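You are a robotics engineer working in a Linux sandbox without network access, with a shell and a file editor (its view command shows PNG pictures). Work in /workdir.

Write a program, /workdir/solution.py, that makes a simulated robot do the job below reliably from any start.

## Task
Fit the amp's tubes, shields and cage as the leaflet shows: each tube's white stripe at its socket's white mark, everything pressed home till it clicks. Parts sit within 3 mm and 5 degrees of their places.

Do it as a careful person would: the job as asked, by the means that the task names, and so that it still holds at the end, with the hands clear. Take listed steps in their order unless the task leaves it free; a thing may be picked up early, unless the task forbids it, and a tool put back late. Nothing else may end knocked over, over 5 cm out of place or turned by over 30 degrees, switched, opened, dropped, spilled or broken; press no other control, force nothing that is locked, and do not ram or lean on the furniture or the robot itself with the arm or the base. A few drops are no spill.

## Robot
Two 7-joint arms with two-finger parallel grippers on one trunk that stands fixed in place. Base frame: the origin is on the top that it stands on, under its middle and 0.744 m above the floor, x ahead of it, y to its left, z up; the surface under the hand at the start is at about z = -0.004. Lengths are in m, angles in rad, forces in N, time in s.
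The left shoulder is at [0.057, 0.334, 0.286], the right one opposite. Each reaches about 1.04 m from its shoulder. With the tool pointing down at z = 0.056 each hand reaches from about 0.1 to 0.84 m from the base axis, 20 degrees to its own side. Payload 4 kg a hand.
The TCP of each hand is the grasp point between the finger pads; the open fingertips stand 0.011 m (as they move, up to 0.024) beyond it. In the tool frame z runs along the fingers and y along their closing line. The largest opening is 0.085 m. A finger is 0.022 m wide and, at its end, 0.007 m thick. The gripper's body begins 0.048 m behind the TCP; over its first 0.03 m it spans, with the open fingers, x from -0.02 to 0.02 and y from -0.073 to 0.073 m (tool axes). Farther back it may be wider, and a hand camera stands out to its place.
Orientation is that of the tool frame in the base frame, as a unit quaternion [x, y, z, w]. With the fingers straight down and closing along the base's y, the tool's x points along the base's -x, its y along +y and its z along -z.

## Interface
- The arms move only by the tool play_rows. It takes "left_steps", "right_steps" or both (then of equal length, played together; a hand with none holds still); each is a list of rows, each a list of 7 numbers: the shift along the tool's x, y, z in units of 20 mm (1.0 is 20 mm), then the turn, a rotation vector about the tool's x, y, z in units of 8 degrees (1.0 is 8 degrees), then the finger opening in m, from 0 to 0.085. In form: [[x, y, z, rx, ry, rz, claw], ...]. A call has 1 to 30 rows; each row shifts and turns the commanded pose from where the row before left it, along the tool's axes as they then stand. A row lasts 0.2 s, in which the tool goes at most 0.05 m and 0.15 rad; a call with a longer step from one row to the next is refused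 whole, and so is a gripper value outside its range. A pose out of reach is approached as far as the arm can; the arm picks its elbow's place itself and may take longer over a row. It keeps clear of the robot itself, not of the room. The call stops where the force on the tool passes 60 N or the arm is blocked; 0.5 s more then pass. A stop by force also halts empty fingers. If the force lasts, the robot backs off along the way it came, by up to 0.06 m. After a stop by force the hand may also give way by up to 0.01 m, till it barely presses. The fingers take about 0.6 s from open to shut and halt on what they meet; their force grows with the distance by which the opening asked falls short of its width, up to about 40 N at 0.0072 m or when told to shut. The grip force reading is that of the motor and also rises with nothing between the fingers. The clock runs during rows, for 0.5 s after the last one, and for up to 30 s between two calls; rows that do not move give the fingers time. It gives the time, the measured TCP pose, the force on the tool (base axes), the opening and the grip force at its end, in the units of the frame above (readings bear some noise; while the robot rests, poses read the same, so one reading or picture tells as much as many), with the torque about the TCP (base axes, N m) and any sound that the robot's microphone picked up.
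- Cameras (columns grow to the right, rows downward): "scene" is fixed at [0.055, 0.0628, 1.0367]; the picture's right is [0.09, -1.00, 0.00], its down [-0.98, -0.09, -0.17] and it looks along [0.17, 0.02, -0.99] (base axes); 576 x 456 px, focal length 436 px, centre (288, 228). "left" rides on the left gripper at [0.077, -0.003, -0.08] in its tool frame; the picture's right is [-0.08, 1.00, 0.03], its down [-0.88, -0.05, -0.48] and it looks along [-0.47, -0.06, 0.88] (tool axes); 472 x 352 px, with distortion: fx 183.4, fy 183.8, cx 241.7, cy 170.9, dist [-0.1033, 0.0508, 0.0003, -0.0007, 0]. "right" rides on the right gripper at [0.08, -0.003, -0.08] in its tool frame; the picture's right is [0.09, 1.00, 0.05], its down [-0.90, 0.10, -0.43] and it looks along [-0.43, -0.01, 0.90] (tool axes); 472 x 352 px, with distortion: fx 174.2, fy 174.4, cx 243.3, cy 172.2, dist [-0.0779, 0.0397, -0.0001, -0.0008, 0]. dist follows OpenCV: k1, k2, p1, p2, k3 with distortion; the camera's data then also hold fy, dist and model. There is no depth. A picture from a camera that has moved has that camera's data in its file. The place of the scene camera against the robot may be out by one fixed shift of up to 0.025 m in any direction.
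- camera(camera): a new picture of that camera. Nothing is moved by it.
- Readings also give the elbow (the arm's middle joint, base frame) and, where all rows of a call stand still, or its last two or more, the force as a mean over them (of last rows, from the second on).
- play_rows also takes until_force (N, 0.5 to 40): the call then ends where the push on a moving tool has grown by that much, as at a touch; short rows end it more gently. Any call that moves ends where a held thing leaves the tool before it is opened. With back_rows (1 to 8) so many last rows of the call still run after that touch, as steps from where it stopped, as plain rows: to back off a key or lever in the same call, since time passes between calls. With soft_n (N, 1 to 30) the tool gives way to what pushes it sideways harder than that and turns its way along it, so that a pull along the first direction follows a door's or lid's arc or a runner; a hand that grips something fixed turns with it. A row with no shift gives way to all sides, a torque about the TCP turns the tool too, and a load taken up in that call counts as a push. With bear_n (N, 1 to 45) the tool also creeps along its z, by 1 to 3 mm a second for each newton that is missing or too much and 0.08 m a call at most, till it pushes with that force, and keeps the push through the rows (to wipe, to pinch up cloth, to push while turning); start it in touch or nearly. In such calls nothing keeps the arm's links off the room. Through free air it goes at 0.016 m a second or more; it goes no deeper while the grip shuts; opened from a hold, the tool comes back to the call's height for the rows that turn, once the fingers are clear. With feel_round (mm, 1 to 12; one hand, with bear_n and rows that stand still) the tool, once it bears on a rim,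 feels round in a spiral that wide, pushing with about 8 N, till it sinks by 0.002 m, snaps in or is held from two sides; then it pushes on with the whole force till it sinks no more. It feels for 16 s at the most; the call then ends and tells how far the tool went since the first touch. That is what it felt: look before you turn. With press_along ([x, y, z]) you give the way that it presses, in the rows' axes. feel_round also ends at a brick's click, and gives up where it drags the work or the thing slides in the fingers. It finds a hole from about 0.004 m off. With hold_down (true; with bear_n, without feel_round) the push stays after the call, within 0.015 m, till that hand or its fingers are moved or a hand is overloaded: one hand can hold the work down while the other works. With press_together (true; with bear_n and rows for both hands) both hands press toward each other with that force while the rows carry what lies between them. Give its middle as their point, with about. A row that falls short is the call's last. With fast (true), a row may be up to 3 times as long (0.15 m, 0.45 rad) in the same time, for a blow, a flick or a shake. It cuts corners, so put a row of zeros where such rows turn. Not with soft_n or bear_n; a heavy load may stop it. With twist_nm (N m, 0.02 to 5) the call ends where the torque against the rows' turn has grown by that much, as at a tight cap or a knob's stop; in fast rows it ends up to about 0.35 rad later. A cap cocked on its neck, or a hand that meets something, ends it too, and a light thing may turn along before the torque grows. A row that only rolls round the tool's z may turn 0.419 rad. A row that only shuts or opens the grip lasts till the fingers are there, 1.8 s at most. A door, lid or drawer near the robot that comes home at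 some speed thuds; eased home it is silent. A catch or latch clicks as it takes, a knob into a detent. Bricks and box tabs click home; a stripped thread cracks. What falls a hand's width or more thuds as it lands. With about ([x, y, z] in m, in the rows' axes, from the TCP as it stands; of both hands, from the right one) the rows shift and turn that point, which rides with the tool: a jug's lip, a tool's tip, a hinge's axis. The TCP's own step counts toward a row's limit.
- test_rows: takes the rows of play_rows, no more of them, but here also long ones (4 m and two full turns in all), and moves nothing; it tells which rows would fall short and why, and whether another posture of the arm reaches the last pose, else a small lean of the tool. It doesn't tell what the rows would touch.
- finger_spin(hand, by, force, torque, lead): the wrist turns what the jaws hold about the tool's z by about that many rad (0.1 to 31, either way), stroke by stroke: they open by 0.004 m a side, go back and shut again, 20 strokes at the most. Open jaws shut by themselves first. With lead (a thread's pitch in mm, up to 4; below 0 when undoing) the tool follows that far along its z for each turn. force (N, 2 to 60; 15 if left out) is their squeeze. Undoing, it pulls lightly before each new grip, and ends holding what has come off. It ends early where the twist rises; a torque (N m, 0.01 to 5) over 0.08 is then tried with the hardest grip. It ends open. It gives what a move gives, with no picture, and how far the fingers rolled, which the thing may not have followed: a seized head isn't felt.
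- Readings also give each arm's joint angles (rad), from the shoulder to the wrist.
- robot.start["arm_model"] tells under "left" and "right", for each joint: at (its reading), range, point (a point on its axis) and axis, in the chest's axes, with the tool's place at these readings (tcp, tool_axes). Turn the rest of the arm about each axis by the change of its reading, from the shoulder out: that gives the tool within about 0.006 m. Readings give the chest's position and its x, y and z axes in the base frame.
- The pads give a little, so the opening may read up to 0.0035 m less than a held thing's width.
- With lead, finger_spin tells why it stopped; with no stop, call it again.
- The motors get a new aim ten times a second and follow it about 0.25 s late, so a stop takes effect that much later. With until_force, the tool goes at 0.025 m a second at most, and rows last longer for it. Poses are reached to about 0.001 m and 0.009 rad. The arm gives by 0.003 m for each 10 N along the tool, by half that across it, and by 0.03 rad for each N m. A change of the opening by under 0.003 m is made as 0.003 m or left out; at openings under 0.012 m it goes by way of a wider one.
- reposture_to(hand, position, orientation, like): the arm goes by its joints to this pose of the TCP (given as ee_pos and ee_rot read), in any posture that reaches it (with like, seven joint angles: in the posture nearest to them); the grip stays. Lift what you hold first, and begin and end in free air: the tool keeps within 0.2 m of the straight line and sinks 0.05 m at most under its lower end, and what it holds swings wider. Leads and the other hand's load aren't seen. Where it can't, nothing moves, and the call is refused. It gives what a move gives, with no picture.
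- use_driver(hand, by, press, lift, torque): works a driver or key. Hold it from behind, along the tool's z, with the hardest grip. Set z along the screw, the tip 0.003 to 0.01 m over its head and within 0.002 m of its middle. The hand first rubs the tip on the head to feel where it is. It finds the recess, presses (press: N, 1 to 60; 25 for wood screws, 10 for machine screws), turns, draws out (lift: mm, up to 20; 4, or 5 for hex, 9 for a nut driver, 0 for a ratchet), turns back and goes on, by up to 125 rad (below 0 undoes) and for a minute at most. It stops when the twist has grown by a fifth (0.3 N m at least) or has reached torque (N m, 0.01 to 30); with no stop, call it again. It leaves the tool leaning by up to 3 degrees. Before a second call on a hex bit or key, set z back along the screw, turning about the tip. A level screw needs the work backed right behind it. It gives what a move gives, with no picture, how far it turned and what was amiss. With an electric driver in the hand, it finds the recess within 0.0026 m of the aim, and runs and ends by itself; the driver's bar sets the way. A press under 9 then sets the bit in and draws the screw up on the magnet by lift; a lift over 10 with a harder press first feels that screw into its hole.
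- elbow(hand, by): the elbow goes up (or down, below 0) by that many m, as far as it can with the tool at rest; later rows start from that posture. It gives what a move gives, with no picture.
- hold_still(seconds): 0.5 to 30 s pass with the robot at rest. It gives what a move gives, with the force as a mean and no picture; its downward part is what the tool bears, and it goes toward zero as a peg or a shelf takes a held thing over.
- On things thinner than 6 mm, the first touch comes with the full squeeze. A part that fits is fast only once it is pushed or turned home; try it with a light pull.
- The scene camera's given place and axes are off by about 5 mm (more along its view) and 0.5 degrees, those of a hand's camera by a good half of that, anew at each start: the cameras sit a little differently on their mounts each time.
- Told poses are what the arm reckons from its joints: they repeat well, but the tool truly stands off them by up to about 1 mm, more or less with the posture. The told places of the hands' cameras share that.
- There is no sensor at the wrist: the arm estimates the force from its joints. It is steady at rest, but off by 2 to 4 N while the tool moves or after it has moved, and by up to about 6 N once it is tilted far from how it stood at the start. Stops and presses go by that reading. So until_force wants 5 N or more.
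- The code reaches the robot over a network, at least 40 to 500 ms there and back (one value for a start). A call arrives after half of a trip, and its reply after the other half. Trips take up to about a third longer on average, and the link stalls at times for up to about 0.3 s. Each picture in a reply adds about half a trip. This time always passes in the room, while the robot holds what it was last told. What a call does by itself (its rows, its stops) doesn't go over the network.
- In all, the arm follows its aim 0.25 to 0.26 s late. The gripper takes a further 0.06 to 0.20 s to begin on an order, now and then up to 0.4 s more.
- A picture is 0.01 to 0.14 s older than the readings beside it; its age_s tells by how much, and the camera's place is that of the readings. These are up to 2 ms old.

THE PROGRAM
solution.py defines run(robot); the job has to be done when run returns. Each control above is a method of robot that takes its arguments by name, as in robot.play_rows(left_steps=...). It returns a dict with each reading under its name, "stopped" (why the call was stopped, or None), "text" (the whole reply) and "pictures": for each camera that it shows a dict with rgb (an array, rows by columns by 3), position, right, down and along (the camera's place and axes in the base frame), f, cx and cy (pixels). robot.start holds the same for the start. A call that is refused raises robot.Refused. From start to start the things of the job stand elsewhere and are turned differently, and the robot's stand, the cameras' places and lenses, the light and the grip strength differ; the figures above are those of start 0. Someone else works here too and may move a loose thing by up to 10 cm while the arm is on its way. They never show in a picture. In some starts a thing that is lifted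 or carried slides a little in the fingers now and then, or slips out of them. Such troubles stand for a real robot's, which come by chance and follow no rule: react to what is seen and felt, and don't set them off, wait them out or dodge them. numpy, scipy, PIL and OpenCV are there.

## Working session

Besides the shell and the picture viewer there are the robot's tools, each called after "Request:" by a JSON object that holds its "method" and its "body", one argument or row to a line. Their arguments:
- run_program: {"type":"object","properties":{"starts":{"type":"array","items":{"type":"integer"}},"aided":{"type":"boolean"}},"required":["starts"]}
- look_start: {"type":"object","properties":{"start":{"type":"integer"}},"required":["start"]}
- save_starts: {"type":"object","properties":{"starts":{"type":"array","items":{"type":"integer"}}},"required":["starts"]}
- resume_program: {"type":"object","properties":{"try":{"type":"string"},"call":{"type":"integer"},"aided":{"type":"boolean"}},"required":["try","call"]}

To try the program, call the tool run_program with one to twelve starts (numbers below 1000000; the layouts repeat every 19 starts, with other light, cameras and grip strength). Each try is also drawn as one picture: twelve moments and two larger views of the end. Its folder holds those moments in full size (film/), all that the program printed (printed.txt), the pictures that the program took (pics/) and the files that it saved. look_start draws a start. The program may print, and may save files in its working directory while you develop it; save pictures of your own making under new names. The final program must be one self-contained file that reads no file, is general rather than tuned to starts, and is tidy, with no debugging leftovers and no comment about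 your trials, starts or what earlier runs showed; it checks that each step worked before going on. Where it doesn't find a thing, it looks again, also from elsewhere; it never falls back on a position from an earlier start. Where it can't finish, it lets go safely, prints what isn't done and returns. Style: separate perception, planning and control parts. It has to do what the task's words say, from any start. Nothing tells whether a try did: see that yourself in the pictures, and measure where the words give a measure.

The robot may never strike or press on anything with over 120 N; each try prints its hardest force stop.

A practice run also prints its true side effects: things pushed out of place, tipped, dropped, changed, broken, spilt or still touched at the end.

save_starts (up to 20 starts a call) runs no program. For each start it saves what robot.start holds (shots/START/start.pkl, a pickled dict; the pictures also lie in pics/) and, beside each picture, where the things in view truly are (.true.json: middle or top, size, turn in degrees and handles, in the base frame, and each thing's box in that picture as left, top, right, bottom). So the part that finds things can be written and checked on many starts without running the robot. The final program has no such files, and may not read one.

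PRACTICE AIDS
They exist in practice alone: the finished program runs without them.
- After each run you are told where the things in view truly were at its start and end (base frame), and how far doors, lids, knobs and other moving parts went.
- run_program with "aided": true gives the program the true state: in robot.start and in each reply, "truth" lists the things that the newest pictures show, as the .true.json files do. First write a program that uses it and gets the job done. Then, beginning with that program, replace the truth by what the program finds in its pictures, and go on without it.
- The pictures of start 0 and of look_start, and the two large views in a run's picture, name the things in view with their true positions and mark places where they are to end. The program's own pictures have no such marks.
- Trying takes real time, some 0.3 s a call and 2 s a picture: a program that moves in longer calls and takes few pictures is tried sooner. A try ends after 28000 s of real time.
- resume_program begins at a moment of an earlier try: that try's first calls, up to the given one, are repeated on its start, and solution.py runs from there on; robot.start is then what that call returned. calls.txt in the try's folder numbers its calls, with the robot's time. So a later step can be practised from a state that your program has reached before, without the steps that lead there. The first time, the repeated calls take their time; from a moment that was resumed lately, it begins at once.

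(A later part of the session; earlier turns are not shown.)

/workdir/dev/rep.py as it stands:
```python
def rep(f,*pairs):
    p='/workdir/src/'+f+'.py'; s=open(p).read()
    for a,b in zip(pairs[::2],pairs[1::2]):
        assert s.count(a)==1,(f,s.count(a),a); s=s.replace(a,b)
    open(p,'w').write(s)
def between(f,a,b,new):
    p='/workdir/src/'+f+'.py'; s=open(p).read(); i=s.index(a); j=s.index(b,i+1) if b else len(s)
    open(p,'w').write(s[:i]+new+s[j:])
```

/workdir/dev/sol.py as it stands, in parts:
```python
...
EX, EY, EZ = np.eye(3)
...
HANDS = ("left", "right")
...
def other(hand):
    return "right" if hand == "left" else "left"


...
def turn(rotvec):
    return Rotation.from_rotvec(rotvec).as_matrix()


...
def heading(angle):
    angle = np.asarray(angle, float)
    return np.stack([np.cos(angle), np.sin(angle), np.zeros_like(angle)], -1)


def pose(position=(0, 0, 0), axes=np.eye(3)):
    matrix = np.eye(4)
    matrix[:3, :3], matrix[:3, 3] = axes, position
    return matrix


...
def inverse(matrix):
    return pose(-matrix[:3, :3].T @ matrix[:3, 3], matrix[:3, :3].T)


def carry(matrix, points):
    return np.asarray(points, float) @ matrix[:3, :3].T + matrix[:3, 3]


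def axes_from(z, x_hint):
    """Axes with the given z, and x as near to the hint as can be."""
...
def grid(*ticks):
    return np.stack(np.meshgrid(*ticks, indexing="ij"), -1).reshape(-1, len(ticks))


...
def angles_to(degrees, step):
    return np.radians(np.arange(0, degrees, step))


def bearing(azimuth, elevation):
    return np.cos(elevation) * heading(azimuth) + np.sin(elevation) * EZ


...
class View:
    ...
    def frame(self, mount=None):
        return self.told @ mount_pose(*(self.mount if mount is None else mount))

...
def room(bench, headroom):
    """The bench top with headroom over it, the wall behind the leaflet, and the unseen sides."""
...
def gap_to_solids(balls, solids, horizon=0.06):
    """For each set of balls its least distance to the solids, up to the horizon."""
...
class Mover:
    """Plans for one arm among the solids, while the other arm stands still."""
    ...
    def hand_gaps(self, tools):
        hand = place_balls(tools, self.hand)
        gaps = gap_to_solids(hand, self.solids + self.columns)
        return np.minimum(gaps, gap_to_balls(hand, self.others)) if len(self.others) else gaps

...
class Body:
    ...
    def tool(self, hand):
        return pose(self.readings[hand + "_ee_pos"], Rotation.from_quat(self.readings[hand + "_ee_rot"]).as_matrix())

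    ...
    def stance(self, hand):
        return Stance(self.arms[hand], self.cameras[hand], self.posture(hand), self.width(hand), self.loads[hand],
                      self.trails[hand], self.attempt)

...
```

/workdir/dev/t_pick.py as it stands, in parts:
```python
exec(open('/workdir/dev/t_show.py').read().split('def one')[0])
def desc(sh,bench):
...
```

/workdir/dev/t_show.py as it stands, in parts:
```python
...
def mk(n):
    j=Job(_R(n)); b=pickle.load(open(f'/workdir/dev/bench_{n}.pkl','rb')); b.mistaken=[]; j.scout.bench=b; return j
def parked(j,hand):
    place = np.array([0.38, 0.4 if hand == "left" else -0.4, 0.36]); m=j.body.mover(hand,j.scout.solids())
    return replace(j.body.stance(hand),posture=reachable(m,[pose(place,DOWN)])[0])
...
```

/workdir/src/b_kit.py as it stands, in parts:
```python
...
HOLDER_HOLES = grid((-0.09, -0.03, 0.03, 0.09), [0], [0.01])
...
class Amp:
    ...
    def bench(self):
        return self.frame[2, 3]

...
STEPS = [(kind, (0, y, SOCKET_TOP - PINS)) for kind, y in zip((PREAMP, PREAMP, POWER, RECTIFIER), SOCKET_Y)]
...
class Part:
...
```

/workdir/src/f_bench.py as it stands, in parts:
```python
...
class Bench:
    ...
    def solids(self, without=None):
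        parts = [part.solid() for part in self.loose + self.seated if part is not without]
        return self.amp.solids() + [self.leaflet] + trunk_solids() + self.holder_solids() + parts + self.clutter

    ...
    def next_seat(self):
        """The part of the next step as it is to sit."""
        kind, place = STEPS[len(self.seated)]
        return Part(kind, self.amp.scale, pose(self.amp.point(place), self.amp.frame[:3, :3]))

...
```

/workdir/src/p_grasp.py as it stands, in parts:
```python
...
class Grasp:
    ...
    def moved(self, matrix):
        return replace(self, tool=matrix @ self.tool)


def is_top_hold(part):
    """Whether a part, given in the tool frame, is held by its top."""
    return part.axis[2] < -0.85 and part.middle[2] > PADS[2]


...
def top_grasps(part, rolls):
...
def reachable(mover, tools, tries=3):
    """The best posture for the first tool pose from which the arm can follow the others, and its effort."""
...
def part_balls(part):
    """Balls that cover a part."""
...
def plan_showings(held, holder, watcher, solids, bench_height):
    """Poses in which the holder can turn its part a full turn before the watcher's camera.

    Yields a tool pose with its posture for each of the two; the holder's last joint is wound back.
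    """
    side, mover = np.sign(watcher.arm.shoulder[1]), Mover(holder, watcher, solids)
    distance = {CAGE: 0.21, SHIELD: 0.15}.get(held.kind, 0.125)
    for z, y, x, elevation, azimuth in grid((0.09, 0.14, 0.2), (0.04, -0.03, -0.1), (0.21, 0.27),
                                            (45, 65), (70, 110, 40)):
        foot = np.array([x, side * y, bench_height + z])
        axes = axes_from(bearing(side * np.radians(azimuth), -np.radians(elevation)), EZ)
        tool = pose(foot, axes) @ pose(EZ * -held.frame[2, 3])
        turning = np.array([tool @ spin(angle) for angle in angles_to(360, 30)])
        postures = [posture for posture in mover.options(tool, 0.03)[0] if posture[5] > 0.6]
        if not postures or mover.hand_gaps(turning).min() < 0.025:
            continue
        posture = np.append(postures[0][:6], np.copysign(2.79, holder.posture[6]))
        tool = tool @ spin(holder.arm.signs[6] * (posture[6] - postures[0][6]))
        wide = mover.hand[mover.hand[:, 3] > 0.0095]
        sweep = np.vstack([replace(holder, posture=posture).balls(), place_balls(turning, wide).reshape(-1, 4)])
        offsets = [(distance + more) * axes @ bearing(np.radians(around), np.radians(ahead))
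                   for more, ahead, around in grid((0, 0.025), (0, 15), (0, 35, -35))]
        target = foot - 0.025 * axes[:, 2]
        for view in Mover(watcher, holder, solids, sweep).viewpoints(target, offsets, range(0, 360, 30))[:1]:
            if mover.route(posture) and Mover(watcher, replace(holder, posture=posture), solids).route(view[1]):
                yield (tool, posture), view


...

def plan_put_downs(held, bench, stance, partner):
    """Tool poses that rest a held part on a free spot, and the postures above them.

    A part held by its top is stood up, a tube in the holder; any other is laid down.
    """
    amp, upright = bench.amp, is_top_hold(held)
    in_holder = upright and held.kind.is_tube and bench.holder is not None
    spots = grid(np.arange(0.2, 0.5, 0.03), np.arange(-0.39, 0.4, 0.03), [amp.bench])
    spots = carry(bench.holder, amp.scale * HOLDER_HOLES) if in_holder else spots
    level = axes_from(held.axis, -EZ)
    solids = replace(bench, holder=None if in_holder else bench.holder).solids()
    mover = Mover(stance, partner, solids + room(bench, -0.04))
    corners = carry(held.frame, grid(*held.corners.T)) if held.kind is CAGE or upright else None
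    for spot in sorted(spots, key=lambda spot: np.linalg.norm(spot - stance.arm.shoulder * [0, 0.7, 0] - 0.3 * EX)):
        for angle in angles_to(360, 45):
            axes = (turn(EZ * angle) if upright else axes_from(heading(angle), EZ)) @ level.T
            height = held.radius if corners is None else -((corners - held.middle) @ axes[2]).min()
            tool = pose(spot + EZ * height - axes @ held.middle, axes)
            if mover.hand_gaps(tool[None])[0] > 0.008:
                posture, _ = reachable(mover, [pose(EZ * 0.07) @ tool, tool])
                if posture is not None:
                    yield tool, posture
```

```bash
cd /workdir && cat src/e_parts.py src/c_view.py
```

```text
# ======================================================================================
# Perception: the parts
# ======================================================================================

GLIMPSED, FOUND, SURE = 0.11, 0.16, 0.3
PLAIN_BASE = (-45, -20, 20, 45), (0.0155, 0.027, 0.03)
HOLDER_GLOW = np.array([1.15, 0.88, 0.58])


def ramp(value, zero, one):
    return np.clip((value - zero) / (one - zero), 0, 1)


def hues(tone, floor=0.02):
    """Red over green and green over blue, as logarithms."""
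    logs = np.log(tone + floor)
    return logs[..., 0] - logs[..., 1], logs[..., 1] - logs[..., 2]


def greyness(tone):
    return ramp(np.hypot(*hues(tone, 0.4)), 0.28, 0.14)


def colour_match(kind, tone):
    """From 0 to 1: how well colours suit a tube's base, a shield or the cage."""
    level, (red, yellow) = tone.mean(-1), hues(tone)
    if kind is PREAMP:
        return (ramp(red, 0.15, 0.32) * ramp(red, 0.95, 0.7) * ramp(yellow, 0, 0.15)
                * ramp(level, 2.0, 1.5) * ramp(level, 0.25, 0.45))
    if kind is RECTIFIER:
        return ramp(red, 0.55, 0.8) * ramp(tone[..., 0], 0.3, 0.5)
    if kind is SHIELD:
        return greyness(tone) * ramp(level, 0.25, 0.45)
    return greyness(tone) * (ramp(level, 0.85, 0.5) if kind is POWER else ramp(level, 0.7, 0.4))


def part_outline(part, eye):
    kind, scale = part.kind, part.scale
    if kind is CAGE:
        return box_outline(eye, *part.corners)
    if kind is SHIELD:
        return drum_outline(eye, 0, part.length, part.radius)
    from_above = unit(eye)[2] > 0.5
    return scale * np.vstack([
        drum_outline(eye / scale, 0.002, PINS - 0.002, 0.0037, rims=(False, False))[:2 * (unit(eye)[2] < 0.3)],
        drum_outline(eye / scale, PINS, BASE_TOP, kind.radius, lids=(True, False)),
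        drum_outline(eye / scale, BASE_TOP + 0.003, kind.length - 0.012, kind.top_radius,
                     rims=(False, from_above), lids=(False, False)),
        dome_outline(eye / scale, kind.length - 0.01, kind.length + 0.0005, kind.top_radius)[:99 * part.is_standing]])


def fit_part(part, freedoms, views, solids=(), rounds=(1.0, 0.25)):
    frame, support = fit_outline(partial(part_outline, part), part.frame, freedoms, views, solids, rounds)
    return replace(part, frame=frame, score=support)


def near_side(part, view, radius, angles, heights):
    """Points on a cylinder round the part's axis, at angles from the side that faces the camera."""
    eye = carry(inverse(part.frame), view.eye)
    places = grid(np.arctan2(eye[1], eye[0]) + np.radians(angles), heights)
    return part.point(radius * heading(places[:, 0]) + places[:, 1:] * EZ)


def sheen(shield, view, solids):
    """How much the light changes round a shield; flat things show none. None if it isn't seen."""
    points = near_side(shield, view, SHIELD.radius, range(-40, 41, 10), np.linspace(0.012, 0.065, 6)).reshape(9, 6, 3)
    seen = view.sees(points, solids).all(0)
    if seen.sum() < 3:
        return None
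    light = np.median(sample(view.tone, view.project(points[:, seen])).mean(-1), axis=1)
    return ramp(np.median(np.abs(np.diff(np.log(light + 0.1)))), 0.005, 0.09)


def lettering(tube, view, solids):
    """How much a tube's label stands out from its base. None if it isn't seen."""
    label = view.colours(near_side(tube, view, tube.kind.radius, range(-50, 51, 10), (0.02, 0.022)), solids)
    plain = view.colours(near_side(tube, view, tube.kind.radius, *PLAIN_BASE), solids)
    if len(label) <= 8 or len(plain) <= 4:
        return None
    return ramp(np.percentile(label[:, 2], 70) / np.median(plain[:, 2]), 0.9, 1.5)


def likeness(part, views, solids=()):
    """From 0 to 1: how well the colours seen at the part's place suit it."""
    kind, body, dimness, marks = part.kind, [[0.0]], [[1.0]], []
    light = HOLDER_GLOW if kind is POWER and part.is_standing else 1
    for view in views:
        if kind is CAGE:
            points = part.point(grid([0], np.linspace(-0.05, 0.05, 7), np.linspace(0.005, 0.1, 7)))
        elif abs(unit(view.eye - part.middle) @ part.axis) > 0.94:
            continue
        elif kind is SHIELD:
            points = near_side(part, view, kind.radius, (-62, 62), np.linspace(0.01, 0.067, 6))
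            around = view.colours(near_side(part, view, 0.034, (-90, 90), np.linspace(-0.02, 0.1, 8)), solids)
            if len(around):
                dimness.append(ramp(view.colours(points, solids).mean(-1) / np.median(around), 1.6, 1.15) ** 2)
        else:
            points = near_side(part, view, kind.radius, *PLAIN_BASE)
            inner = near_side(part, view, 0.004, (-50, 0, 50), np.linspace(0.045, kind.length - 0.008, 5))
            tone = view.colours(inner, solids)
            dimness.append(greyness(tone) * ramp(tone.mean(-1), 1.15, 0.8) ** part.is_lying)
        body.append(colour_match(kind, view.colours(points, solids) / light))
        if part.is_lying and kind is not CAGE:
            marks.append((lettering if kind.is_tube else sheen)(part, view, solids))
    marked = np.median([mark for mark in marks if mark is not None] or [0.4 if marks else 1.0])
    return float(np.concatenate(body).mean() * np.concatenate(dimness).mean() * marked)


def top_evidence(part, views, solids=()):
    """Above zero if a part's top is where its frame has it, below if at its other end.

    A tube's glass holds two pale discs. A shield has a small dark hole in its lid and a wide one at its foot.
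    The cage's plain cross bar lies nearer to its top.
    """
    def pale_discs(trial, view, _):
        ridges = 0.0
        for height in (LOWER_DISC, trial.kind.length - UPPER_DISC_FROM_TOP):
            rim = near_side(trial, view, trial.kind.top_radius - 0.002, range(-50, 51, 10),
                            height + np.linspace(-0.004, 0.004, 17))
            if view.sees(rim, solids).all():
                red = np.log(view.colours(rim)[:, 0] + 0.15).reshape(-1, 17)
                ridges += ramp(np.median(red[:, 4:-4] - np.maximum(red[:, :-8], red[:, 8:]), axis=0).max(), 0, 0.12)
        return ridges

    def lid_contrast(trial, view, eye):
        middles = grid(np.arange(-5, 6) * 0.001, np.arange(-2, 3) * 0.001, [SHIELD.length]) @ axes_from(EZ, eye).T
        rings = trial.point([middles[:, None] + radius * heading(angles_to(360, 15))
                             for radius in (0.0045, 0.009, 0.013, 0.0175)])
        if unit(eye - EZ * trial.length)[2] > 0.25 and view.sees(rings[1], solids).all():
            light = np.log(sample(view.tone, view.project(rings)).mean(-1) + 0.08)
            hole, mouth = np.percentile(light[1::2] - light[::2], 35, axis=-1).max(-1)
            return hole - 0.4 * max(mouth, 0)

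    def bar_plainness(trial, view, eye):
        bar = trial.point(grid([np.sign(eye[0]) * CAGE.radius], np.linspace(-0.05, 0.05, 100),
                               CAGE_BAR + np.linspace(-0.0012, 0.0012, 5)))
        if abs(unit(eye - EZ * trial.length / 2)[0]) > 0.45 and view.sees(bar, solids).all():
            along = np.log(view.colours(bar).reshape(100, -1).mean(1))
            return np.log(0.04 / (np.std(along - ndimage.gaussian_filter1d(along, 5)) + 0.005))

    def evidence(trial):
        cue = {SHIELD: lid_contrast, CAGE: bar_plainness}.get(part.kind, pale_discs)
        found = [cue(trial, view, carry(inverse(trial.frame), view.eye)) for view in views]
        return np.mean([value for value in found if value is not None] or [0.0])

    DEBUG["ends"] = evidence(part), evidence(part.flipped())  # DEV
    return evidence(part) - evidence(part.flipped())


def resting(kind, amp, place, axes):
    """A part with the given axes that rests with its anchor over a place."""
    part = Part(kind, amp.scale, pose(axes=axes))
    return part.moved(pose(np.append(place[:2], amp.floor(place) + part.half_height) - part.point(EZ * kind.anchor)))


def lying_poses(kind, amp, place):
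    sides = (EZ,) if kind is not CAGE else (EZ, None)
    return [resting(kind, amp, place, axes_from(axis, np.cross(axis, EZ) if side is None else side))
            for axis in heading(angles_to(360 if kind.is_tube else 180, 20)) for side in sides]


def staggered(parts, first):
    """Each part at three places along its axis."""
    return [part.moved(pose(way * part.axis)) for way in first + 0.005 * np.arange(3) for part in parts]


def standing_poses(kind, amp, place):
    return [resting(kind, amp, place, turn(EZ * angle))
            for angle in angles_to(180 if kind is CAGE else 1, 20)]


def nearest_views(views, point, solids, count):
    solids = [solid for solid in solids if solid.distance(point) > 0]
    seeing = [view for view in views if view.sees(point[None], solids)[0]]
    return sorted(seeing, key=lambda view: np.linalg.norm(view.eye - point) / view.focal[0])[:count]


def judged_fit(part, freedoms, views, solids, rounds):
    """A part fitted to the edges, and scored by edges and colours."""
    part = fit_part(part, freedoms, views, solids, rounds)
    return replace(part, score=part.score * np.sqrt(likeness(part, views, solids)))


def best_of(parts, count):
    return sorted(parts, key=lambda part: -part.score)[:count]


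def all_freedoms(part, way, angle):
    turns = part.frame[:3, :3 if part.kind is CAGE else 2].T
    return [slide(way * axis) for axis in np.eye(3)] + [pivot(part.point(EZ * part.kind.anchor), angle * axis)
                                                        for axis in turns]


def best_fit(guesses, views, solids, way):
    """The guess that fits best, once each has settled on the bench."""
    def settle(part, share):
        freedoms = on_bench(part.point(EZ * part.kind.anchor), way, 0.2)
        if part.is_lying and part.kind.is_tube:
            freedoms[:2] = slide(0.0025 * part.axis), slide(way * np.cross(part.axis, EZ))
        return judged_fit(part, freedoms[:2 + (part.is_lying or part.kind is CAGE)], views, solids, (share,))

    if guesses[0].kind.is_tube and max(likeness(part, views, solids) for part in guesses[::3]) < 0.05:
        return replace(guesses[0], score=0.0)
    return settle(*best_of((settle(part, 1.0) for part in guesses), 1), 0.4)


def leaning_fit(part, views, solids):
    """A poorly fitted part, or a clearly better fit in which it leans on something or lies some way off."""
    def settle(trial, rounds):
        return judged_fit(trial, all_freedoms(trial, 0.5 * part.radius, 0.15), views, solids, rounds)

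    def tilted(twist, angle):
        trial = part.moved(expm(pivot(anchor, twist)) @ expm(pivot(anchor, EZ * angle)))
        return trial.moved(pose(EZ * (trial.half_height - part.half_height + part.middle - trial.middle)))

    if part.score > SURE:
        return part
    anchor = part.point(EZ * part.kind.anchor)
    if part.kind is CAGE:
        guesses = [tilted(tilt * heading(azimuth), angle) for tilt, azimuth, angle in
                   grid((0.1, 0.3, 0.5), angles_to(360, 45), (0, np.pi / 2))]
    else:
        guesses = [tilted(tilt * turn(EZ * angle) @ axes_from(EZ, part.axis)[:, 1], angle)
                   for tilt, angle in grid(np.linspace(-0.75, 0.75, 7), (0, 0.3, -0.3))]
    rough = best_of((settle(guess, (1.0,)) for guess in guesses), 6)
    best, = best_of((settle(trial, (1.0, 0.4, 0.15)) for trial in rough), 1)
    DEBUG["leaning"] = best  # DEV
    return best if best.score > max(part.score + 0.08, 0.24) else part


def refine(part, views, solids):
    """A loose part fitted to close views with all its freedoms, and turned the right way round."""
    def settle(trial):
        return judged_fit(trial, all_freedoms(trial, 0.002, 0.05)[:3 if is_upright else 6], views, solids, (1.0, 0.25))

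    kind, anchor, is_upright = part.kind, part.point(EZ * part.kind.anchor), abs(part.axis[2]) > 0.99
    guesses = [part]
    if kind is CAGE or not is_upright:
        angles = angles_to(360, 20) if kind.is_tube else angles_to(180, 15)
        guesses = [part.moved(expm(pivot(anchor, EZ * angle))) for angle in angles]
        guesses = staggered(guesses, -0.005) if kind.is_tube else guesses
    part = settle(best_fit(guesses, views, solids, 0.006 if kind.is_tube else 0.012))
    if kind.is_tube and is_upright:
        return part
    part = leaning_fit(part, views, solids)
    return part if top_evidence(part, views, solids) >= 0 else settle(part.flipped())
# ======================================================================================
# Perception: pictures
# ======================================================================================

@lru_cache(64)
def mount_pose(*values):
    return pose(values[:3], turn(values[3:]))


class View:
    """A picture with its camera. `mount` corrects the told place of the camera.

    `drift` is how many pixels the whole picture may be off against the frame that it is used in.
    """

    def __init__(self, data, camera, mount=None):
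        self.camera, self.tools, self.blockers = camera, {}, np.empty((0, 4))
        self.drift = 0.0
        self.rgb = np.asarray(data["rgb"])[..., :3].astype(np.uint8)
        axes = np.column_stack([data["right"], data["down"], data["along"]])
        self.told = pose(data["position"], Rotation.from_matrix(axes).as_matrix())
        self.mount = np.zeros(6) if mount is None else mount
        self.focal = np.array([data["f"], data.get("fy", data["f"])], float)
        self.centre = np.array([data["cx"], data["cy"]], float)
        self.dist = np.array(data.get("dist", np.zeros(5)), float)

    def frame(self, mount=None):
        return self.told @ mount_pose(*(self.mount if mount is None else mount))

    @property
    def eye(self):
        return self.frame()[:3, 3]

    def project(self, points, mount=None):
        """Pixels of points; those behind the camera land far outside the picture."""
        local = carry(inverse(self.frame(mount)), points)
        depth = np.maximum(local[..., 2], 1e-4)
        x, y = (np.clip(local[..., i] / depth, -4, 4) for i in (0, 1))
        k1, k2, p1, p2, k3 = self.dist
        r2 = np.minimum(x * x + y * y, 5.0)
        gain = 1 + r2 * (k1 + r2 * (k2 + r2 * k3))
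        bent = np.stack([x * gain + 2 * p1 * x * y + p2 * (r2 + 2 * x * x),
                         y * gain + 2 * p2 * x * y + p1 * (r2 + 2 * y * y)], -1)
        return np.where(local[..., 2:] > 0.01, bent * self.focal + self.centre, -1e3)

    def rays(self, pixels):
        matrix = np.array([[self.focal[0], 0, self.centre[0]],
                           [0, self.focal[1], self.centre[1]], [0, 0, 1]])
        flat = cv2.undistortPointsIter(np.asarray(pixels, float).reshape(-1, 1, 2), matrix, self.dist,
                                       None, None, (cv2.TERM_CRITERIA_COUNT, 30, 0))[:, 0]
        return unit(np.column_stack([flat, np.ones(len(flat))])) @ self.frame()[:3, :3].T

    def inside(self, pixels, border=2):
        return ((pixels > border) & (pixels < np.array(self.rgb.shape[1::-1]) - 1 - border)).all(-1)

    @cached_property
    def robot_range(self):
        """For each pixel the distance to the robot's own arms and hands, or 9 m."""
        rows, columns = self.rgb.shape[:2]
        pixels = grid(np.arange(0.5, rows, 2), np.arange(0.5, columns, 2))[:, ::-1]
        rays = self.rays(pixels).astype(np.float32)
        nearest = np.full(len(rays), 9, np.float32)
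        for ball in self.blockers:
            offset, radius = ball[:3] - self.eye, ball[3] + 0.002
            distance = np.linalg.norm(offset)
            if distance > radius + 0.002:
                hit = rays @ np.float32(offset) > np.sqrt(distance ** 2 - radius ** 2)
                nearest[hit] = np.minimum(nearest[hit], distance - radius)
        nearest = cv2.morphologyEx(nearest.reshape(-1, (columns + 1) // 2), cv2.MORPH_OPEN, disc(4))
        return cv2.resize(nearest, (columns, rows), interpolation=cv2.INTER_NEAREST)

    def sees(self, points, solids=()):
        """Which points lie in the picture, hidden neither by the robot nor by the solids."""
        pixels = self.project(points)
        seen = self.inside(pixels) & (sample(self.robot_range, pixels) > np.linalg.norm(points - self.eye, axis=-1))
        if len(solids) and seen.any():
            low, high = points[seen].min(0), points[seen].max(0)
            shares = np.linspace(0, 1, 12)
            path = self.eye + shares[:, None] * ((low + high) / 2 - self.eye)
            cone = shares * np.linalg.norm(high - low) / 2 + np.linalg.norm(path[1] - path[0]) / 2
            for solid in solids:
                if (solid.distance(path) < cone).any():
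                    seen[seen] = ~solid.hides(self.eye, points[seen])
        return seen

    @cached_property
    def tone(self):
        """The picture's colours as multiples of the bench top's, which removes cast and exposure."""
        bench = grid(np.arange(0, 0.56, 0.01), np.arange(-0.48, 0.5, 0.01), [0.0])
        pixels = self.project(bench[self.sees(bench)])
        colours = sample(self.rgb, pixels) if len(pixels) > 100 else self.rgb.reshape(-1, 3)
        colours = colours.astype(np.float32) + 2
        level = colours.mean(1, keepdims=True)
        return (self.rgb.astype(np.float32) + 2) / (np.median(colours / level, axis=0) * np.median(level))

    def seen_from(self, hand):
        """The same view in the frame of a hand's tool as that stood."""
        view = copy(self)
        view.tone, view.robot_range = self.tone, self.robot_range
        view.told = inverse(self.tools[hand]) @ self.told
        view.drift = 0.0 if hand == self.camera else 1.5
        return view

    def colours(self, points, solids=()):
        """The colours at those of the points that are seen."""
        return sample(self.tone, self.project(points[self.sees(points, solids)]))

    def plan_view(self, sheet, solids=()):
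        """The colours at the points of a sheet, and which of them are seen."""
        return sample(self.tone, self.project(sheet)), self.sees(sheet, solids)


def sheet_at(frame, reach, step):
    """A square of points in the frame's xy plane; the first index runs along x."""
    reach = np.broadcast_to(reach, 2)
    x, y = (np.arange(-round(r / step), round(r / step) + 1) * step for r in reach)
    return carry(frame, grid(x, y, [0.0])).reshape(len(x), len(y), 3)


def disc(radius):
    return cv2.getStructuringElement(cv2.MORPH_ELLIPSE, (2 * radius + 1,) * 2)


def blur(image, sigma):
    return cv2.GaussianBlur(np.float32(image), (0, 0), sigma)


def correlate(image, kernel):
    return cv2.filter2D(np.float32(image), -1, np.float32(kernel), borderType=cv2.BORDER_CONSTANT)


def peaks(image, spacing, floor):
    """Indices of the local maxima above the floor, the highest first."""
    found = np.argwhere((image == ndimage.maximum_filter(image, 2 * spacing + 1)) & (image > floor))
    return found[np.argsort(-image[tuple(found.T)])]


def summit(before, middle, after):
    """Offset of the top of a parabola through three neighbouring values."""
    return np.clip(0.5 * (after - before) / np.maximum(2 * middle - before - after, 1e-9), -1, 1)


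def sample(image, pixels):
    """Bilinear samples of an image; zero outside it."""
    shape = pixels.shape[:-1]
    flat = pixels.reshape(-1, 2).astype(np.float32)
    count = len(flat)
    flat = np.vstack([flat, np.zeros((-count % 512 or 512, 2), np.float32)]).reshape(-1, 512, 2)
    values = cv2.remap(image, flat, None, cv2.INTER_LINEAR)
    return values.reshape((-1,) + image.shape[2:])[:count].reshape(shape + image.shape[2:])
```

```bash
cd /workdir && cat src/r_body.py; sed -n 1,151p src/b_kit.py
```

```text
# ======================================================================================
# Control: the robot
# ======================================================================================

class Setback(Exception):
    """A step did not work; the caller may look again and repeat it."""


class NoWay(Setback):
    """An arm finds no way to a pose. It has met nothing."""


class Body:
    """The robot's readings and its basic moves."""

    def __init__(self, robot):
        self.robot, self.readings = robot, dict(robot.start)
        chest = pose(self.readings["chest position"], np.array(self.readings["chest axes"]).T)
        self.arms = {hand: Arm(self.readings["arm_model"][hand], chest) for hand in HANDS}
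        self.cameras = {hand: inverse(self.tool(hand)) @ View(self.readings["pictures"][hand], hand).told
                        for hand in HANDS}
        self.mounts = {camera: np.zeros(6) for camera in HANDS + ("scene",)}
        self.aims = {hand: self.tool(hand) for hand in HANDS}
        self.openings = {hand: OPEN for hand in HANDS}
        self.loads = {hand: NO_BALLS for hand in HANDS}
        self.trails = {hand: () for hand in HANDS}
        self.has_clicked = False
        self.attempt = 0

    def variation(self, size):
        """A level shift that is new at each repeated attempt, so that things are seen from elsewhere."""
        return size * min(self.attempt, 1) * heading(2.4 * self.attempt)

    def choose(self, plans):
        """The best of the plans, or at a repeated attempt one of the next best; None if there are none."""
        return ([None] + list(islice(plans, self.attempt % 4 + 1)))[-1]

    def tool(self, hand):
        return pose(self.readings[hand + "_ee_pos"], Rotation.from_quat(self.readings[hand + "_ee_rot"]).as_matrix())

    def posture(self, hand):
        return np.array(self.readings[hand + "_joint angles"])

    def width(self, hand):
        return float(np.clip(self.readings[hand + "_width"], 0, OPEN))

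    def force(self, hand):
        return np.array(self.readings[hand + "_ft_force"])

    def stance(self, hand):
        return Stance(self.arms[hand], self.cameras[hand], self.posture(hand), self.width(hand), self.loads[hand],
                      self.trails[hand], self.attempt)

    def stances(self, hands):
        return {hand: self.stance(hand) for hand in hands}

    def mover(self, hand, solids, partner_balls=None):
        return Mover(self.stance(hand), self.stance(other(hand)), solids, partner_balls)

    def _take_in(self, reply):
        self.readings.update(reply)
        self.has_clicked |= "snap" in str(reply.get("heard"))
        return reply["stopped"]

    def picture(self, camera):
        data = self.robot.camera(camera=camera)["pictures"][camera]
        view = View(data, camera, self.mounts[camera])
        view.tools = {hand: self.tool(hand) for hand in HANDS}
        view.blockers = np.vstack([replace(self.stance(hand), load=NO_BALLS).balls() for hand in HANDS])
        return view

    def play(self, hand, aims, **options):
        """Leads the tool through the poses, one a row. Tells why it stopped early, if it did."""
        for first in range(0, len(aims), 30):
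            rows, before = [], self.aims[hand]
            for aim in aims[first:first + 30]:
                step, before = inverse(before) @ aim, aim
                rows.append([*(step[:3, 3] / 0.02).tolist(), *(np.degrees(rotvec(step[:3, :3])) / 8).tolist(),
                             float(self.openings[hand])])
            try:
                stopped = self._take_in(self.robot.play_rows(**{hand + "_steps": rows}, **options))
            except self.robot.Refused as refusal:
                raise Setback(f"the {hand} arm refused a move: {refusal}") from None
            self.aims[hand] = self.tool(hand) if stopped else before
            if stopped:
                return stopped
        return None

    def glide(self, hand, target, step=0.025, swing=0.12, **options):
        return self.play(hand, interpolate(self.aims[hand], target, step, swing), **options)

    def shift(self, hand, way, step=0.025):
        return self.glide(hand, pose(way) @ self.aims[hand], step)

    def back_off(self, hand):
        return self.glide(hand, self.aims[hand] @ pose(EZ * -0.065), 0.012)

    def grip(self, hand, opening):
        self.openings[hand] = float(np.clip(opening, 0, OPEN))
        self.play(hand, [self.aims[hand]] * 2)
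        return self.width(hand)

    def travel(self, hand, tool, posture, solids):
        """Goes by the joints to a tool pose along a clear route."""
        route = self.mover(hand, solids).route(posture)
        if route is None:
            raise NoWay(f"there is no clear route for the {hand} arm")
        for like in route[:-1]:
            self.swing(hand, like)
        self.swing(hand, route[-1], tool)

    def roll(self, hand, tool, posture, angle):
        """Turns the last joint by an angle from a posture, and fetches the elbow back if it has wandered."""
        aim = tool @ spin(self.arms[hand].signs[6] * angle)
        note("roll", q=self.posture(hand), drift=np.abs(self.posture(hand) - posture)[:6].max(), lev=self.arms[hand].leverage(self.posture(hand))[0])  # DEV
        if np.abs(self.posture(hand) - posture)[:6].max() > 0.5:
            self.swing(hand, np.append(posture[:6], posture[6] + angle), aim)
        elif stopped := self.glide(hand, aim, swing=0.25):
            raise Setback(f"the {hand} hand was stopped as it turned: {stopped}")

    def swing(self, hand, like, aim=None, halvings=3):
        """One straight move of the joints; in halves where the arm won't take it whole."""
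        aim = self.arms[hand].forward(like)[2][0] if aim is None else aim
        self.trails[hand] = (self.posture(hand), *self.trails[hand][:12])
        try:
            stopped = self._take_in(self.robot.reposture_to(
                hand=hand, position=aim[:3, 3].tolist(), like=like.tolist(),
                orientation=Rotation.from_matrix(aim[:3, :3]).as_quat().tolist()))
        except self.robot.Refused as refusal:
            note("refused", hand=hand, a=self.posture(hand), b=like, text=str(refusal)[:40])  # DEV
            if not halvings:
                raise NoWay(f"the {hand} arm refused a move: {refusal}") from None
            self.swing(hand, (self.posture(hand) + like) / 2, None, halvings - 1)
            self.swing(hand, like, aim, halvings - 1)
            return
        self.aims[hand] = self.tool(hand) if stopped else aim
        if stopped:
            raise Setback(f"the {hand} arm was stopped: {stopped}")
        if np.abs(self.posture(hand) - like).max() > 0.6:
            note("flipped", hand=hand, a=self.trails[hand][0], b=like, got=self.posture(hand))  # DEV
            raise NoWay(f"the {hand} arm took another posture than planned")
# ======================================================================================
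# The kit. Sizes are nominal; one common scale is measured on the amp.
# ======================================================================================

# The amp's frame lies on the bench under its row of sockets: x to its back, y to its left.
# The sockets' marks face its front.
SOCKET_Y = np.array([0.108, 0.045, -0.035, -0.095])
SOCKET_TOP, SOCKET_RADIUS, PIN_CIRCLE = 0.0754, 0.0155, 0.0088
CHASSIS = np.array([(-0.05, -0.15, 0.009), (0.12, 0.15, 0.062)])
TRANSFORMERS = np.array([(0.045, -0.125, 0.062), (0.115, 0.125, 0.13)])
CONTROLS = np.array([(-0.066, -0.135, 0.018), (-0.05, 0.05, 0.052)])
PLATE = np.array([(-0.023, -0.119, 0.062), (0.023, -0.011, 0.066)])

HOLDER = np.array([(-0.119, -0.0245, 0.003), (0.119, 0.0245, 0.022)])
HOLDER_PAD = np.array([(-0.12, -0.03, 0.0), (0.12, 0.03, 0.003)])
HOLDER_HOLES = grid((-0.09, -0.03, 0.03, 0.09), [0], [0.01])
PAGE_WIDTH, PAGE_HEIGHT, PAGE_LEAN = 0.412, 0.3, np.radians(30)

PINS, LABEL, BASE_TOP = 0.012, (0.0185, 0.0235), 0.033
STRIPE_WIDTH, FACET = 0.0048, np.radians(18)
FLATS = np.arange(FACET / 2, 2 * np.pi, FACET)
LOWER_DISC, UPPER_DISC_FROM_TOP = 0.0405, 0.015
CAGE_BAR = 0.0585


@dataclass
class Amp:
    frame: np.ndarray
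    scale: float

    @property
    def bench(self):
        return self.frame[2, 3]

    def point(self, local):
        return carry(self.frame, self.scale * np.asarray(local, float))

    def socket(self, index):
        return self.point([0, SOCKET_Y[index], SOCKET_TOP])

    def is_under(self, places):
        local = carry(inverse(self.frame), places)[..., :2] / self.scale
        return ((local > CHASSIS[0, :2]) & (local < CHASSIS[1, :2])).all(-1)

    def floor(self, place):
        """The height of what a thing rests on at a place: the chassis or the bench."""
        return self.bench + self.is_under(place) * self.scale * CHASSIS[1, 2]

    def nudged(self, change):
        """Shifted by x, y, z, turned about the vertical and scaled."""
        return Amp(pose(change[:3]) @ self.frame @ spin(change[3]), self.scale + change[4])

    def solids(self):
        boxes = CHASSIS * [(1, 1, 0), (1, 1, 1)], TRANSFORMERS, CONTROLS
        return [block(self.frame, *self.scale * box) for box in boxes]


@dataclass(frozen=True)
class Kind:
    """A sort of part. Its frame lies at its foot, with z toward its top; seated, it has the amp's axes.

    If it goes down to within `lead_in` of its seat without a push, it has found its way in.
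    """
    name: str
    length: float
    radius: float
    top_radius: float
    base_tone: tuple = ()
    half_width: float = 0.0
    lead_in: float = 0.0045

    @property
    def is_tube(self):
        return bool(self.base_tone)

    @property
    def anchor(self):
        """The height of its most telling spot."""
        return (PINS + BASE_TOP) / 2 if self.is_tube else self.length / 2


PREAMP = Kind("preamp tube", 0.0715, 0.0142, 0.0132, (0.92, 0.58, 0.33))
POWER = Kind("power tube", 0.0895, 0.0155, 0.0145, (0.3, 0.3, 0.3))
RECTIFIER = Kind("rectifier", 0.0965, 0.016, 0.0151, (1.1, 0.32, 0.3))
SHIELD = Kind("shield", 0.077, 0.0185, 0.0185, lead_in=0.0055)
CAGE = Kind("cage", 0.106, 0.0265, 0.0265, half_width=0.058, lead_in=0.0036)
TUBES = (PREAMP, POWER, RECTIFIER)

# The leaflet's steps: each part and where its foot sits in the amp's frame.
STEPS = [(kind, (0, y, SOCKET_TOP - PINS)) for kind, y in zip((PREAMP, PREAMP, POWER, RECTIFIER), SOCKET_Y)]
STEPS += [(SHIELD, (0, y, CHASSIS[1, 2])) for y in SOCKET_Y[:2]]
STEPS += [(CAGE, (0, SOCKET_Y[2:].mean(), CHASSIS[1, 2]))]


@dataclass(eq=False)
class Part:
    kind: Kind
    scale: float
    frame: np.ndarray
    score: float = 0.0

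    @property
    def length(self):
        return self.kind.length * self.scale

    @property
    def radius(self):
        return self.kind.radius * self.scale

    @property
    def axis(self):
        return self.frame[:3, 2]

    @property
    def is_standing(self):
        return self.axis[2] > 0.9

    @property
    def is_lying(self):
        return bool(abs(self.axis[2]) < 0.7)

    @property
    def middle(self):
        return carry(self.frame, EZ * self.length / 2)

    @property
    def corners(self):
        side = max(self.radius, self.kind.half_width * self.scale)
        return np.array([(-self.radius, -side, 0), (self.radius, side, self.length)])

    @property
    def half_height(self):
        if self.kind is CAGE:
            return np.abs(self.frame[2, :3]) @ self.solid().half
        return np.hypot(*self.axis[:2]) * self.radius + abs(self.axis[2]) * self.length / 2

    def point(self, local):
        return carry(self.frame, self.scale * np.asarray(local, float))

    def moved(self, matrix):
        return replace(self, frame=matrix @ self.frame)

    def flipped(self):
        """Turned end for end about its anchor."""
        return replace(self, frame=self.frame @ pose(EZ * 2 * self.scale * self.kind.anchor, turn(EX * np.pi)))

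    def spun(self, angle):
        return replace(self, frame=self.frame @ spin(angle))

    def solid(self):
        return block(self.frame, *self.corners, self.kind is not CAGE)
```

```bash
cd /workdir && cat dev/t_show.py; sed -n 1,145p src/a_head.py
```

```text
exec(open('/workdir/dev/util.py').read())
import time
from multiprocessing import Pool
np.set_printoptions(precision=2)
def mk(n):
    j=Job(_R(n)); b=pickle.load(open(f'/workdir/dev/bench_{n}.pkl','rb')); b.mistaken=[]; j.scout.bench=b; return j
def parked(j,hand):
    place = np.array([0.38, 0.4 if hand == "left" else -0.4, 0.36]); m=j.body.mover(hand,j.scout.solids())
    return replace(j.body.stance(hand),posture=reachable(m,[pose(place,DOWN)])[0])
def one(n):
    j=mk(n); B=j.scout.bench; amp=B.amp; P={h:parked(j,h) for h in HANDS}; out=[]
    for kind in (PREAMP,RECTIFIER,CAGE):
        p=Part(kind,amp.scale,pose()); g=next(top_grasps(p,[0])); held=p.moved(inverse(g.tool))
        if kind is CAGE: B.seated=[Part(k,amp.scale,pose(amp.point(pl),amp.frame[:3,:3])) for k,pl in STEPS[:-1]]; B.loose=[]
        for h in HANDS:
            H=replace(P[h],width=g.width,load=part_balls(held)); t=time.time()
            sh=next(plan_showings(held,H,P[other(h)],j.scout.solids(),amp.bench),None)
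            if not sh: out.append(f'{n} {kind.name} {h} NONE'); continue
            (tool,q),(vt,vq)=sh
            out.append(' '.join(map(str,(n,kind.name[:3],h[0],held.moved(tool).frame[:3,3],tool[:3,2],vt[:3,2],'%.3f %.3f %.1fs'%(H.arm.leverage(q)[0],P[other(h)].arm.leverage(vq)[0],time.time()-t)))))
    return '\n'.join(out)
if __name__=='__main__':
  with Pool(2) as P:
    for s in P.imap(one,map(int,sys.argv[1:])): print(s)
"""Fits a tube amp's tubes, shields and cage with two arms.

A part that lies on the bench is lifted by one hand and passed to the other, which takes it by
its top. The free hand's camera then measures how it is held, and the part is lowered onto its
seat and pressed home.

Sections: geometry, the kit, perception, planning, control, the job.
"""
from contextlib import suppress
from copy import copy
from dataclasses import dataclass, field, replace
from functools import cached_property, lru_cache, partial
from itertools import chain, islice, takewhile

import cv2
import numpy as np
from scipy import ndimage
from scipy.linalg import expm
from scipy.optimize import least_squares
from scipy.spatial.transform import Rotation

# ======================================================================================
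# Geometry
# ======================================================================================

EX, EY, EZ = np.eye(3)
DOWN = np.diag([-1.0, 1.0, -1.0])
HANDS = ("left", "right")
DEBUG = {}  # DEV
note = checkpoint = lambda *a, **k: None  # DEV


def other(hand):
    return "right" if hand == "left" else "left"


def unit(v):
    v = np.asarray(v, float)
    return v / (np.linalg.norm(v, axis=-1, keepdims=True) + 1e-12)


def turn(rotvec):
    return Rotation.from_rotvec(rotvec).as_matrix()


def rotvec(matrix):
    return Rotation.from_matrix(matrix).as_rotvec()


def wrap(angle):
    return (angle + np.pi) % (2 * np.pi) - np.pi


def heading(angle):
    angle = np.asarray(angle, float)
    return np.stack([np.cos(angle), np.sin(angle), np.zeros_like(angle)], -1)


def pose(position=(0, 0, 0), axes=np.eye(3)):
    matrix = np.eye(4)
    matrix[:3, :3], matrix[:3, 3] = axes, position
    return matrix


def spin(angle):
    return pose(axes=turn(EZ * angle))


def inverse(matrix):
    return pose(-matrix[:3, :3].T @ matrix[:3, 3], matrix[:3, :3].T)


def carry(matrix, points):
    return np.asarray(points, float) @ matrix[:3, :3].T + matrix[:3, 3]


def axes_from(z, x_hint):
    """Axes with the given z, and x as near to the hint as can be."""
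    z = unit(z)
    y = np.cross(z, x_hint)
    if np.linalg.norm(y) < 1e-6:
        y = np.cross(z, np.roll(x_hint, 1))
    y = unit(y)
    return np.column_stack([np.cross(y, z), y, z])


def on_level(motion, point):
    """The share of a motion, as it moves a point, that goes along the bench."""
    axes = turn(EZ * rotvec(motion[:3, :3]))
    return pose((carry(motion, point) - axes @ point) * [1, 1, 0], axes)


def grid(*ticks):
    return np.stack(np.meshgrid(*ticks, indexing="ij"), -1).reshape(-1, len(ticks))


def interpolate(start, end, step, swing):
    """Evenly spaced poses after `start` up to `end`, at most a step and a swing apart."""
    shift, twist = end[:3, 3] - start[:3, 3], rotvec(start[:3, :3].T @ end[:3, :3])
    count = max(1, int(np.ceil(max(np.linalg.norm(shift) / step, np.linalg.norm(twist) / swing))))
    return [pose(start[:3, 3] + shift * share, start[:3, :3] @ turn(twist * share))
            for share in np.arange(1, count + 1) / count]


def angles_to(degrees, step):
    return np.radians(np.arange(0, degrees, step))


def bearing(azimuth, elevation):
    return np.cos(elevation) * heading(azimuth) + np.sin(elevation) * EZ


@dataclass
class Solid:
    """A box, or a cylinder along its z, given by its middle's pose and its half sizes."""
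    frame: np.ndarray
    half: np.ndarray
    is_round: bool = False

    def distance(self, points):
        local = (points - self.frame[:3, 3]) @ self.frame[:3, :3]
        if self.is_round:
            over = np.stack([np.hypot(local[..., 0], local[..., 1]) - self.half[0],
                             np.abs(local[..., 2]) - self.half[2]], -1)
        else:
            over = np.abs(local) - self.half
        return np.sqrt((np.maximum(over, 0) ** 2).sum(-1)) + np.minimum(over.max(-1), 0)

    def hides(self, eye, points):
        """Whether the lines from the eye to the points pass through the solid."""
        start = carry(inverse(self.frame), eye)
        run = carry(inverse(self.frame), points) - start + 1e-12
        ends = np.stack([(-self.half - start) / run, (self.half - start) / run])
        enter, leave = ends.min(0).max(-1), ends.max(0).min(-1)
        if self.is_round:
            square = (run[..., :2] ** 2).sum(-1)
            middle = -(run[..., :2] @ start[:2]) / square
            chord = np.sqrt(np.maximum(middle ** 2 - (start[:2] @ start[:2] - self.half[0] ** 2) / square, 0))
            enter, leave = np.maximum(enter, middle - chord), np.minimum(leave, middle + chord)
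        return np.maximum(enter, 0) < np.minimum(leave, 1)


def block(frame, low, high, is_round=False):
    low, high = np.asarray(low, float), np.asarray(high, float)
    return Solid(frame @ pose((low + high) / 2), (high - low) / 2, is_round)
```

```bash
cd /workdir && cat > dev/t_sight.py <<'EOF'
exec(open('/workdir/dev/t_show.py').read().split('def one(n)')[0])
def one(n):
    j=mk(n); B=j.scout.bench; amp=B.amp; P={h:parked(j,h) for h in HANDS}; s=f'{n}'
    for k,(kind,_) in enumerate(STEPS):
        c=[p for p in B.loose if p.kind is kind]
        if c: B.loose.remove(c[0])
        if k in (0,3,5,6):
          p=Part(kind,amp.scale,pose()); g=next(top_grasps(p,[0])); held=p.moved(inverse(g.tool))
          for h in HANDS:
            H=replace(P[h],width=g.width,load=part_balls(held)); t=time.time()
            sh=next(plan_showings(held,H,P[other(h)],j.scout.solids(),amp.bench),None)
            if not sh: s+=f' {kind.name[:3]}{h[0]} NONE'; continue
            (tool,q),(vt,vq)=sh; eye=(vt@P[other(h)].camera)[:3,3]; target=held.moved(tool).frame[:3,3]-.025*tool[:3,2]
            sh_=np.linspace(.25,1,10); cone=np.column_stack([target+np.outer(sh_,eye-target),.045*(1-sh_)])
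            s+=f' {kind.name[:3]}{h[0]} z{target[2]:.2f} {1000*gap_to_solids(cone[None],j.scout.solids())[0]:.0f} ({time.time()-t:.0f}s)'
        B.seated.append(B.next_seat())
    return s
if __name__=='__main__':
  with Pool(2) as P:
    for s in P.imap(one,list(map(int,sys.argv[1:])) or range(19)): print(s,flush=True)
EOF
time python3 dev/t_sight.py
```

```text
0 prel z0.10 56 (0s) prer z0.10 56 (0s) recl z0.10 56 (0s) recr z0.10 46 (0s) shil z0.10 56 (0s) shir z0.11 45 (0s) cagl z0.15 60 (0s) cagr z0.15 60 (0s)
1 prel z0.10 47 (0s) prer z0.10 56 (0s) recl z0.10 47 (0s) recr z0.11 50 (0s) shil z0.10 47 (0s) shir z0.11 55 (0s) cagl z0.15 60 (0s) cagr z0.15 60 (0s)
2 prel z0.10 52 (0s) prer z0.10 56 (0s) recl z0.10 52 (0s) recr z0.10 46 (0s) shil z0.10 55 (0s) shir z0.10 48 (0s) cagl z0.15 60 (0s) cagr z0.15 60 (0s)
3 prel z0.10 48 (0s) prer z0.10 48 (0s) recl z0.10 55 (0s) recr z0.11 50 (0s) shil z0.11 54 (0s) shir z0.11 55 (1s) cagl z0.15 60 (0s) cagr z0.15 60 (0s)
4 prel z0.10 40 (0s) prer z0.11 43 (0s) recl z0.11 41 (0s) recr z0.11 45 (0s) shil z0.11 41 (0s) shir z0.11 45 (0s) cagl z0.16 50 (0s) cagr z0.16 60 (0s)
5 prel z0.10 52 (0s) prer z0.10 54 (0s) recl z0.11 44 (0s) recr z0.10 48 (0s) shil z0.11 51 (0s) shir z0.11 45 (0s) cagl z0.15 60 (0s) cagr z0.15 60 (0s)
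6 prel z0.11 37 (0s) prer z0.11 34 (0s) recl z0.11 40 (0s) recr z0.11 44 (0s) shil z0.11 41 (0s) shir z0.11 39 (0s) cagl z0.22 60 (0s) cagr z0.16 53 (0s)
7 prel z0.10 37 (0s) prer z0.10 38 (0s) recl z0.10 9 (0s) recr z0.10 39 (0s) shil z0.10 42 (0s) shir z0.10 -1 (0s) cagl z0.15 57 (0s) cagr z0.21 60 (0s)
8 prel z0.11 50 (0s) prer z0.11 52 (0s) recl z0.11 44 (0s) recr z0.11 48 (0s) shil z0.11 8 (0s) shir z0.11 45 (0s) cagl z0.16 55 (0s) cagr z0.16 60 (0s)
9 prel z0.11 45 (0s) prer z0.11 56 (0s) recl z0.11 48 (0s) recr z0.11 56 (1s) shil z0.11 45 (0s) shir z0.11 45 (0s) cagl z0.16 60 (0s) cagr z0.16 60 (0s)
10 prel z0.11 22 (0s) prer z0.15 60 (1s) recl z0.11 13 (0s) recr z0.10 44 (0s) shil z0.11 16 (0s) shir z0.16 21 (0s) cagl z0.22 60 (0s) cagr z0.22 60 (0s)
11 prel z0.10 40 (0s) prer z0.10 44 (0s) recl z0.11 33 (0s) recr z0.10 43 (0s) shil z0.11 50 (0s) shir z0.11 47 (0s) cagl z0.15 60 (0s) cagr z0.16 60 (0s)
12 prel z0.10 49 (0s) prer z0.10 39 (0s) recl z0.11 42 (0s) recr z0.10 39 (0s) shil z0.11 22 (0s) shir z0.11 41 (0s) cagl z0.16 59 (0s) cagr z0.16 54 (0s)
13 prel z0.10 34 (0s) prer z0.10 31 (0s) recl z0.10 34 (0s) recr z0.10 31 (0s) shil z0.10 34 (0s) shir z0.10 36 (0s) cagl z0.21 60 (0s) cagr z0.15 52 (0s)
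14 prel z0.11 48 (0s) prer z0.11 50 (0s) recl z0.11 56 (0s) recr z0.11 38 (0s) shil z0.11 45 (0s) shir z0.11 26 (0s) cagl z0.16 60 (0s) cagr z0.16 60 (0s)
15 prel z0.10 51 (0s) prer z0.10 42 (0s) recl z0.11 44 (0s) recr z0.10 42 (0s) shil z0.11 55 (0s) shir z0.11 5 (0s) cagl z0.16 60 (0s) cagr z0.16 57 (0s)
16 prel z0.10 56 (0s) prer z0.10 56 (0s) recl z0.11 52 (0s) recr z0.10 48 (0s) shil z0.11 55 (0s) shir z0.10 59 (0s) cagl z0.15 60 (0s) cagr z0.15 60 (0s)
17 prel z0.10 40 (0s) prer z0.11 42 (0s) recl z0.11 9 (0s) recr z0.11 45 (0s) shil z0.11 34 (0s) shir z0.11 45 (0s) cagl z0.16 59 (0s) cagr z0.16 60 (0s)
18 prel z0.10 43 (0s) prer z0.10 41 (0s) recl z0.10 52 (0s) recr z0.10 60 (0s) shil z0.10 55 (0s) shir z0.10 53 (0s) cagl z0.15 60 (0s) cagr z0.15 60 (0s)
real	0m16.846s
user	0m29.901s
sys	0m2.098s
```

```bash
cd /workdir && python3 - <<'EOF'
exec(open('dev/rep.py').read())
rep('n_world','''@dataclass
class Stance:''','''def in_plain_sight(target, offsets, solids):
    """Those camera offsets from which no solid hides any of a part at the target."""
    shares = np.linspace(0.25, 1, 10)
    cones = np.array([np.column_stack([target + np.outer(shares, offset), 0.05 * (1 - shares)]) for offset in offsets])
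    return np.array(offsets)[gap_to_solids(cones, solids) > 0]


@dataclass
class Stance:''')
rep('p_grasp','''        offsets = [(distance + more) * axes @ bearing(np.radians(around), np.radians(ahead))
                   for more, ahead, around in grid((0, 0.025), (0, 15), (0, 35, -35))]
        target = foot - 0.025 * axes[:, 2]
''','''        target = foot - 0.025 * axes[:, 2]
        offsets = in_plain_sight(target, [(distance + more) * axes @ bearing(np.radians(around), np.radians(ahead))
                                          for more, ahead, around in grid((0, 0.025), (0, 15), (0, 35, -35))], solids)
''')
between('p_grasp','def plan_put_downs(',None,'''def plan_put_downs(held, bench, stance, partner):
    """Tool poses that rest a held part on a free spot, and the postures above them.

    A part held by its top is stood up, a tube in the holder; any other is laid down.
    If the hand is in the way of that, it leans more steeply and the part comes down on one end.
    """
    amp, level, home = bench.amp, axes_from(held.axis, -EZ), stance.arm.shoulder * [0, 0.7, 0] + 0.3 * EX
    for upright, lean in ((is_top_hold(held), 0), (False, 0.5), (False, 1)):
        in_holder = upright and held.kind.is_tube and bench.holder is not None
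        spots = grid(np.arange(0.2, 0.5, 0.03), np.arange(-0.39, 0.4, 0.03), [amp.bench])
        spots = carry(bench.holder, amp.scale * HOLDER_HOLES) if in_holder else spots
        solids = replace(bench, holder=None if in_holder else bench.holder).solids()
        mover = Mover(stance, partner, solids + room(bench, -0.04))
        for spot, angle in product(sorted(spots, key=lambda spot: np.linalg.norm(spot - home)), angles_to(360, 45)):
            axes = (turn(EZ * angle) if upright else axes_from(heading(angle), EZ)) @ level.T
            axes = turn(lean * np.cross(EZ, axes[:, 2])) @ axes
            tool = pose(spot + EZ * held.moved(pose(axes=axes)).half_height - axes @ held.middle, axes)
            if mover.hand_gaps(tool[None])[0] > 0.008:
                posture, _ = reachable(mover, [pose(EZ * 0.07) @ tool, tool])
                if posture is not None:
                    yield tool, posture
''')
rep('a_head','from itertools import chain, islice, takewhile','from itertools import chain, islice, product, takewhile')
EOF
grep -n "product" src/*
```

```text
src/a_head.py:13:from itertools import chain, islice, product, takewhile
src/f_bench.py:66:            product = sum(correlate(logs[..., i], sketch[..., i] * window) for i in range(3)) / 3
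src/f_bench.py:67:            product -= mean * correlate(powers[..., 0], sketch.mean(-1) * window)
src/f_bench.py:69:            scores.append(product / np.sqrt(variance * ((sketch ** 2).mean(-1) * window).sum()) * (share > 0.55))
src/p_grasp.py:278:        for spot, angle in product(sorted(spots, key=lambda spot: np.linalg.norm(spot - home)), angles_to(360, 45)):
```

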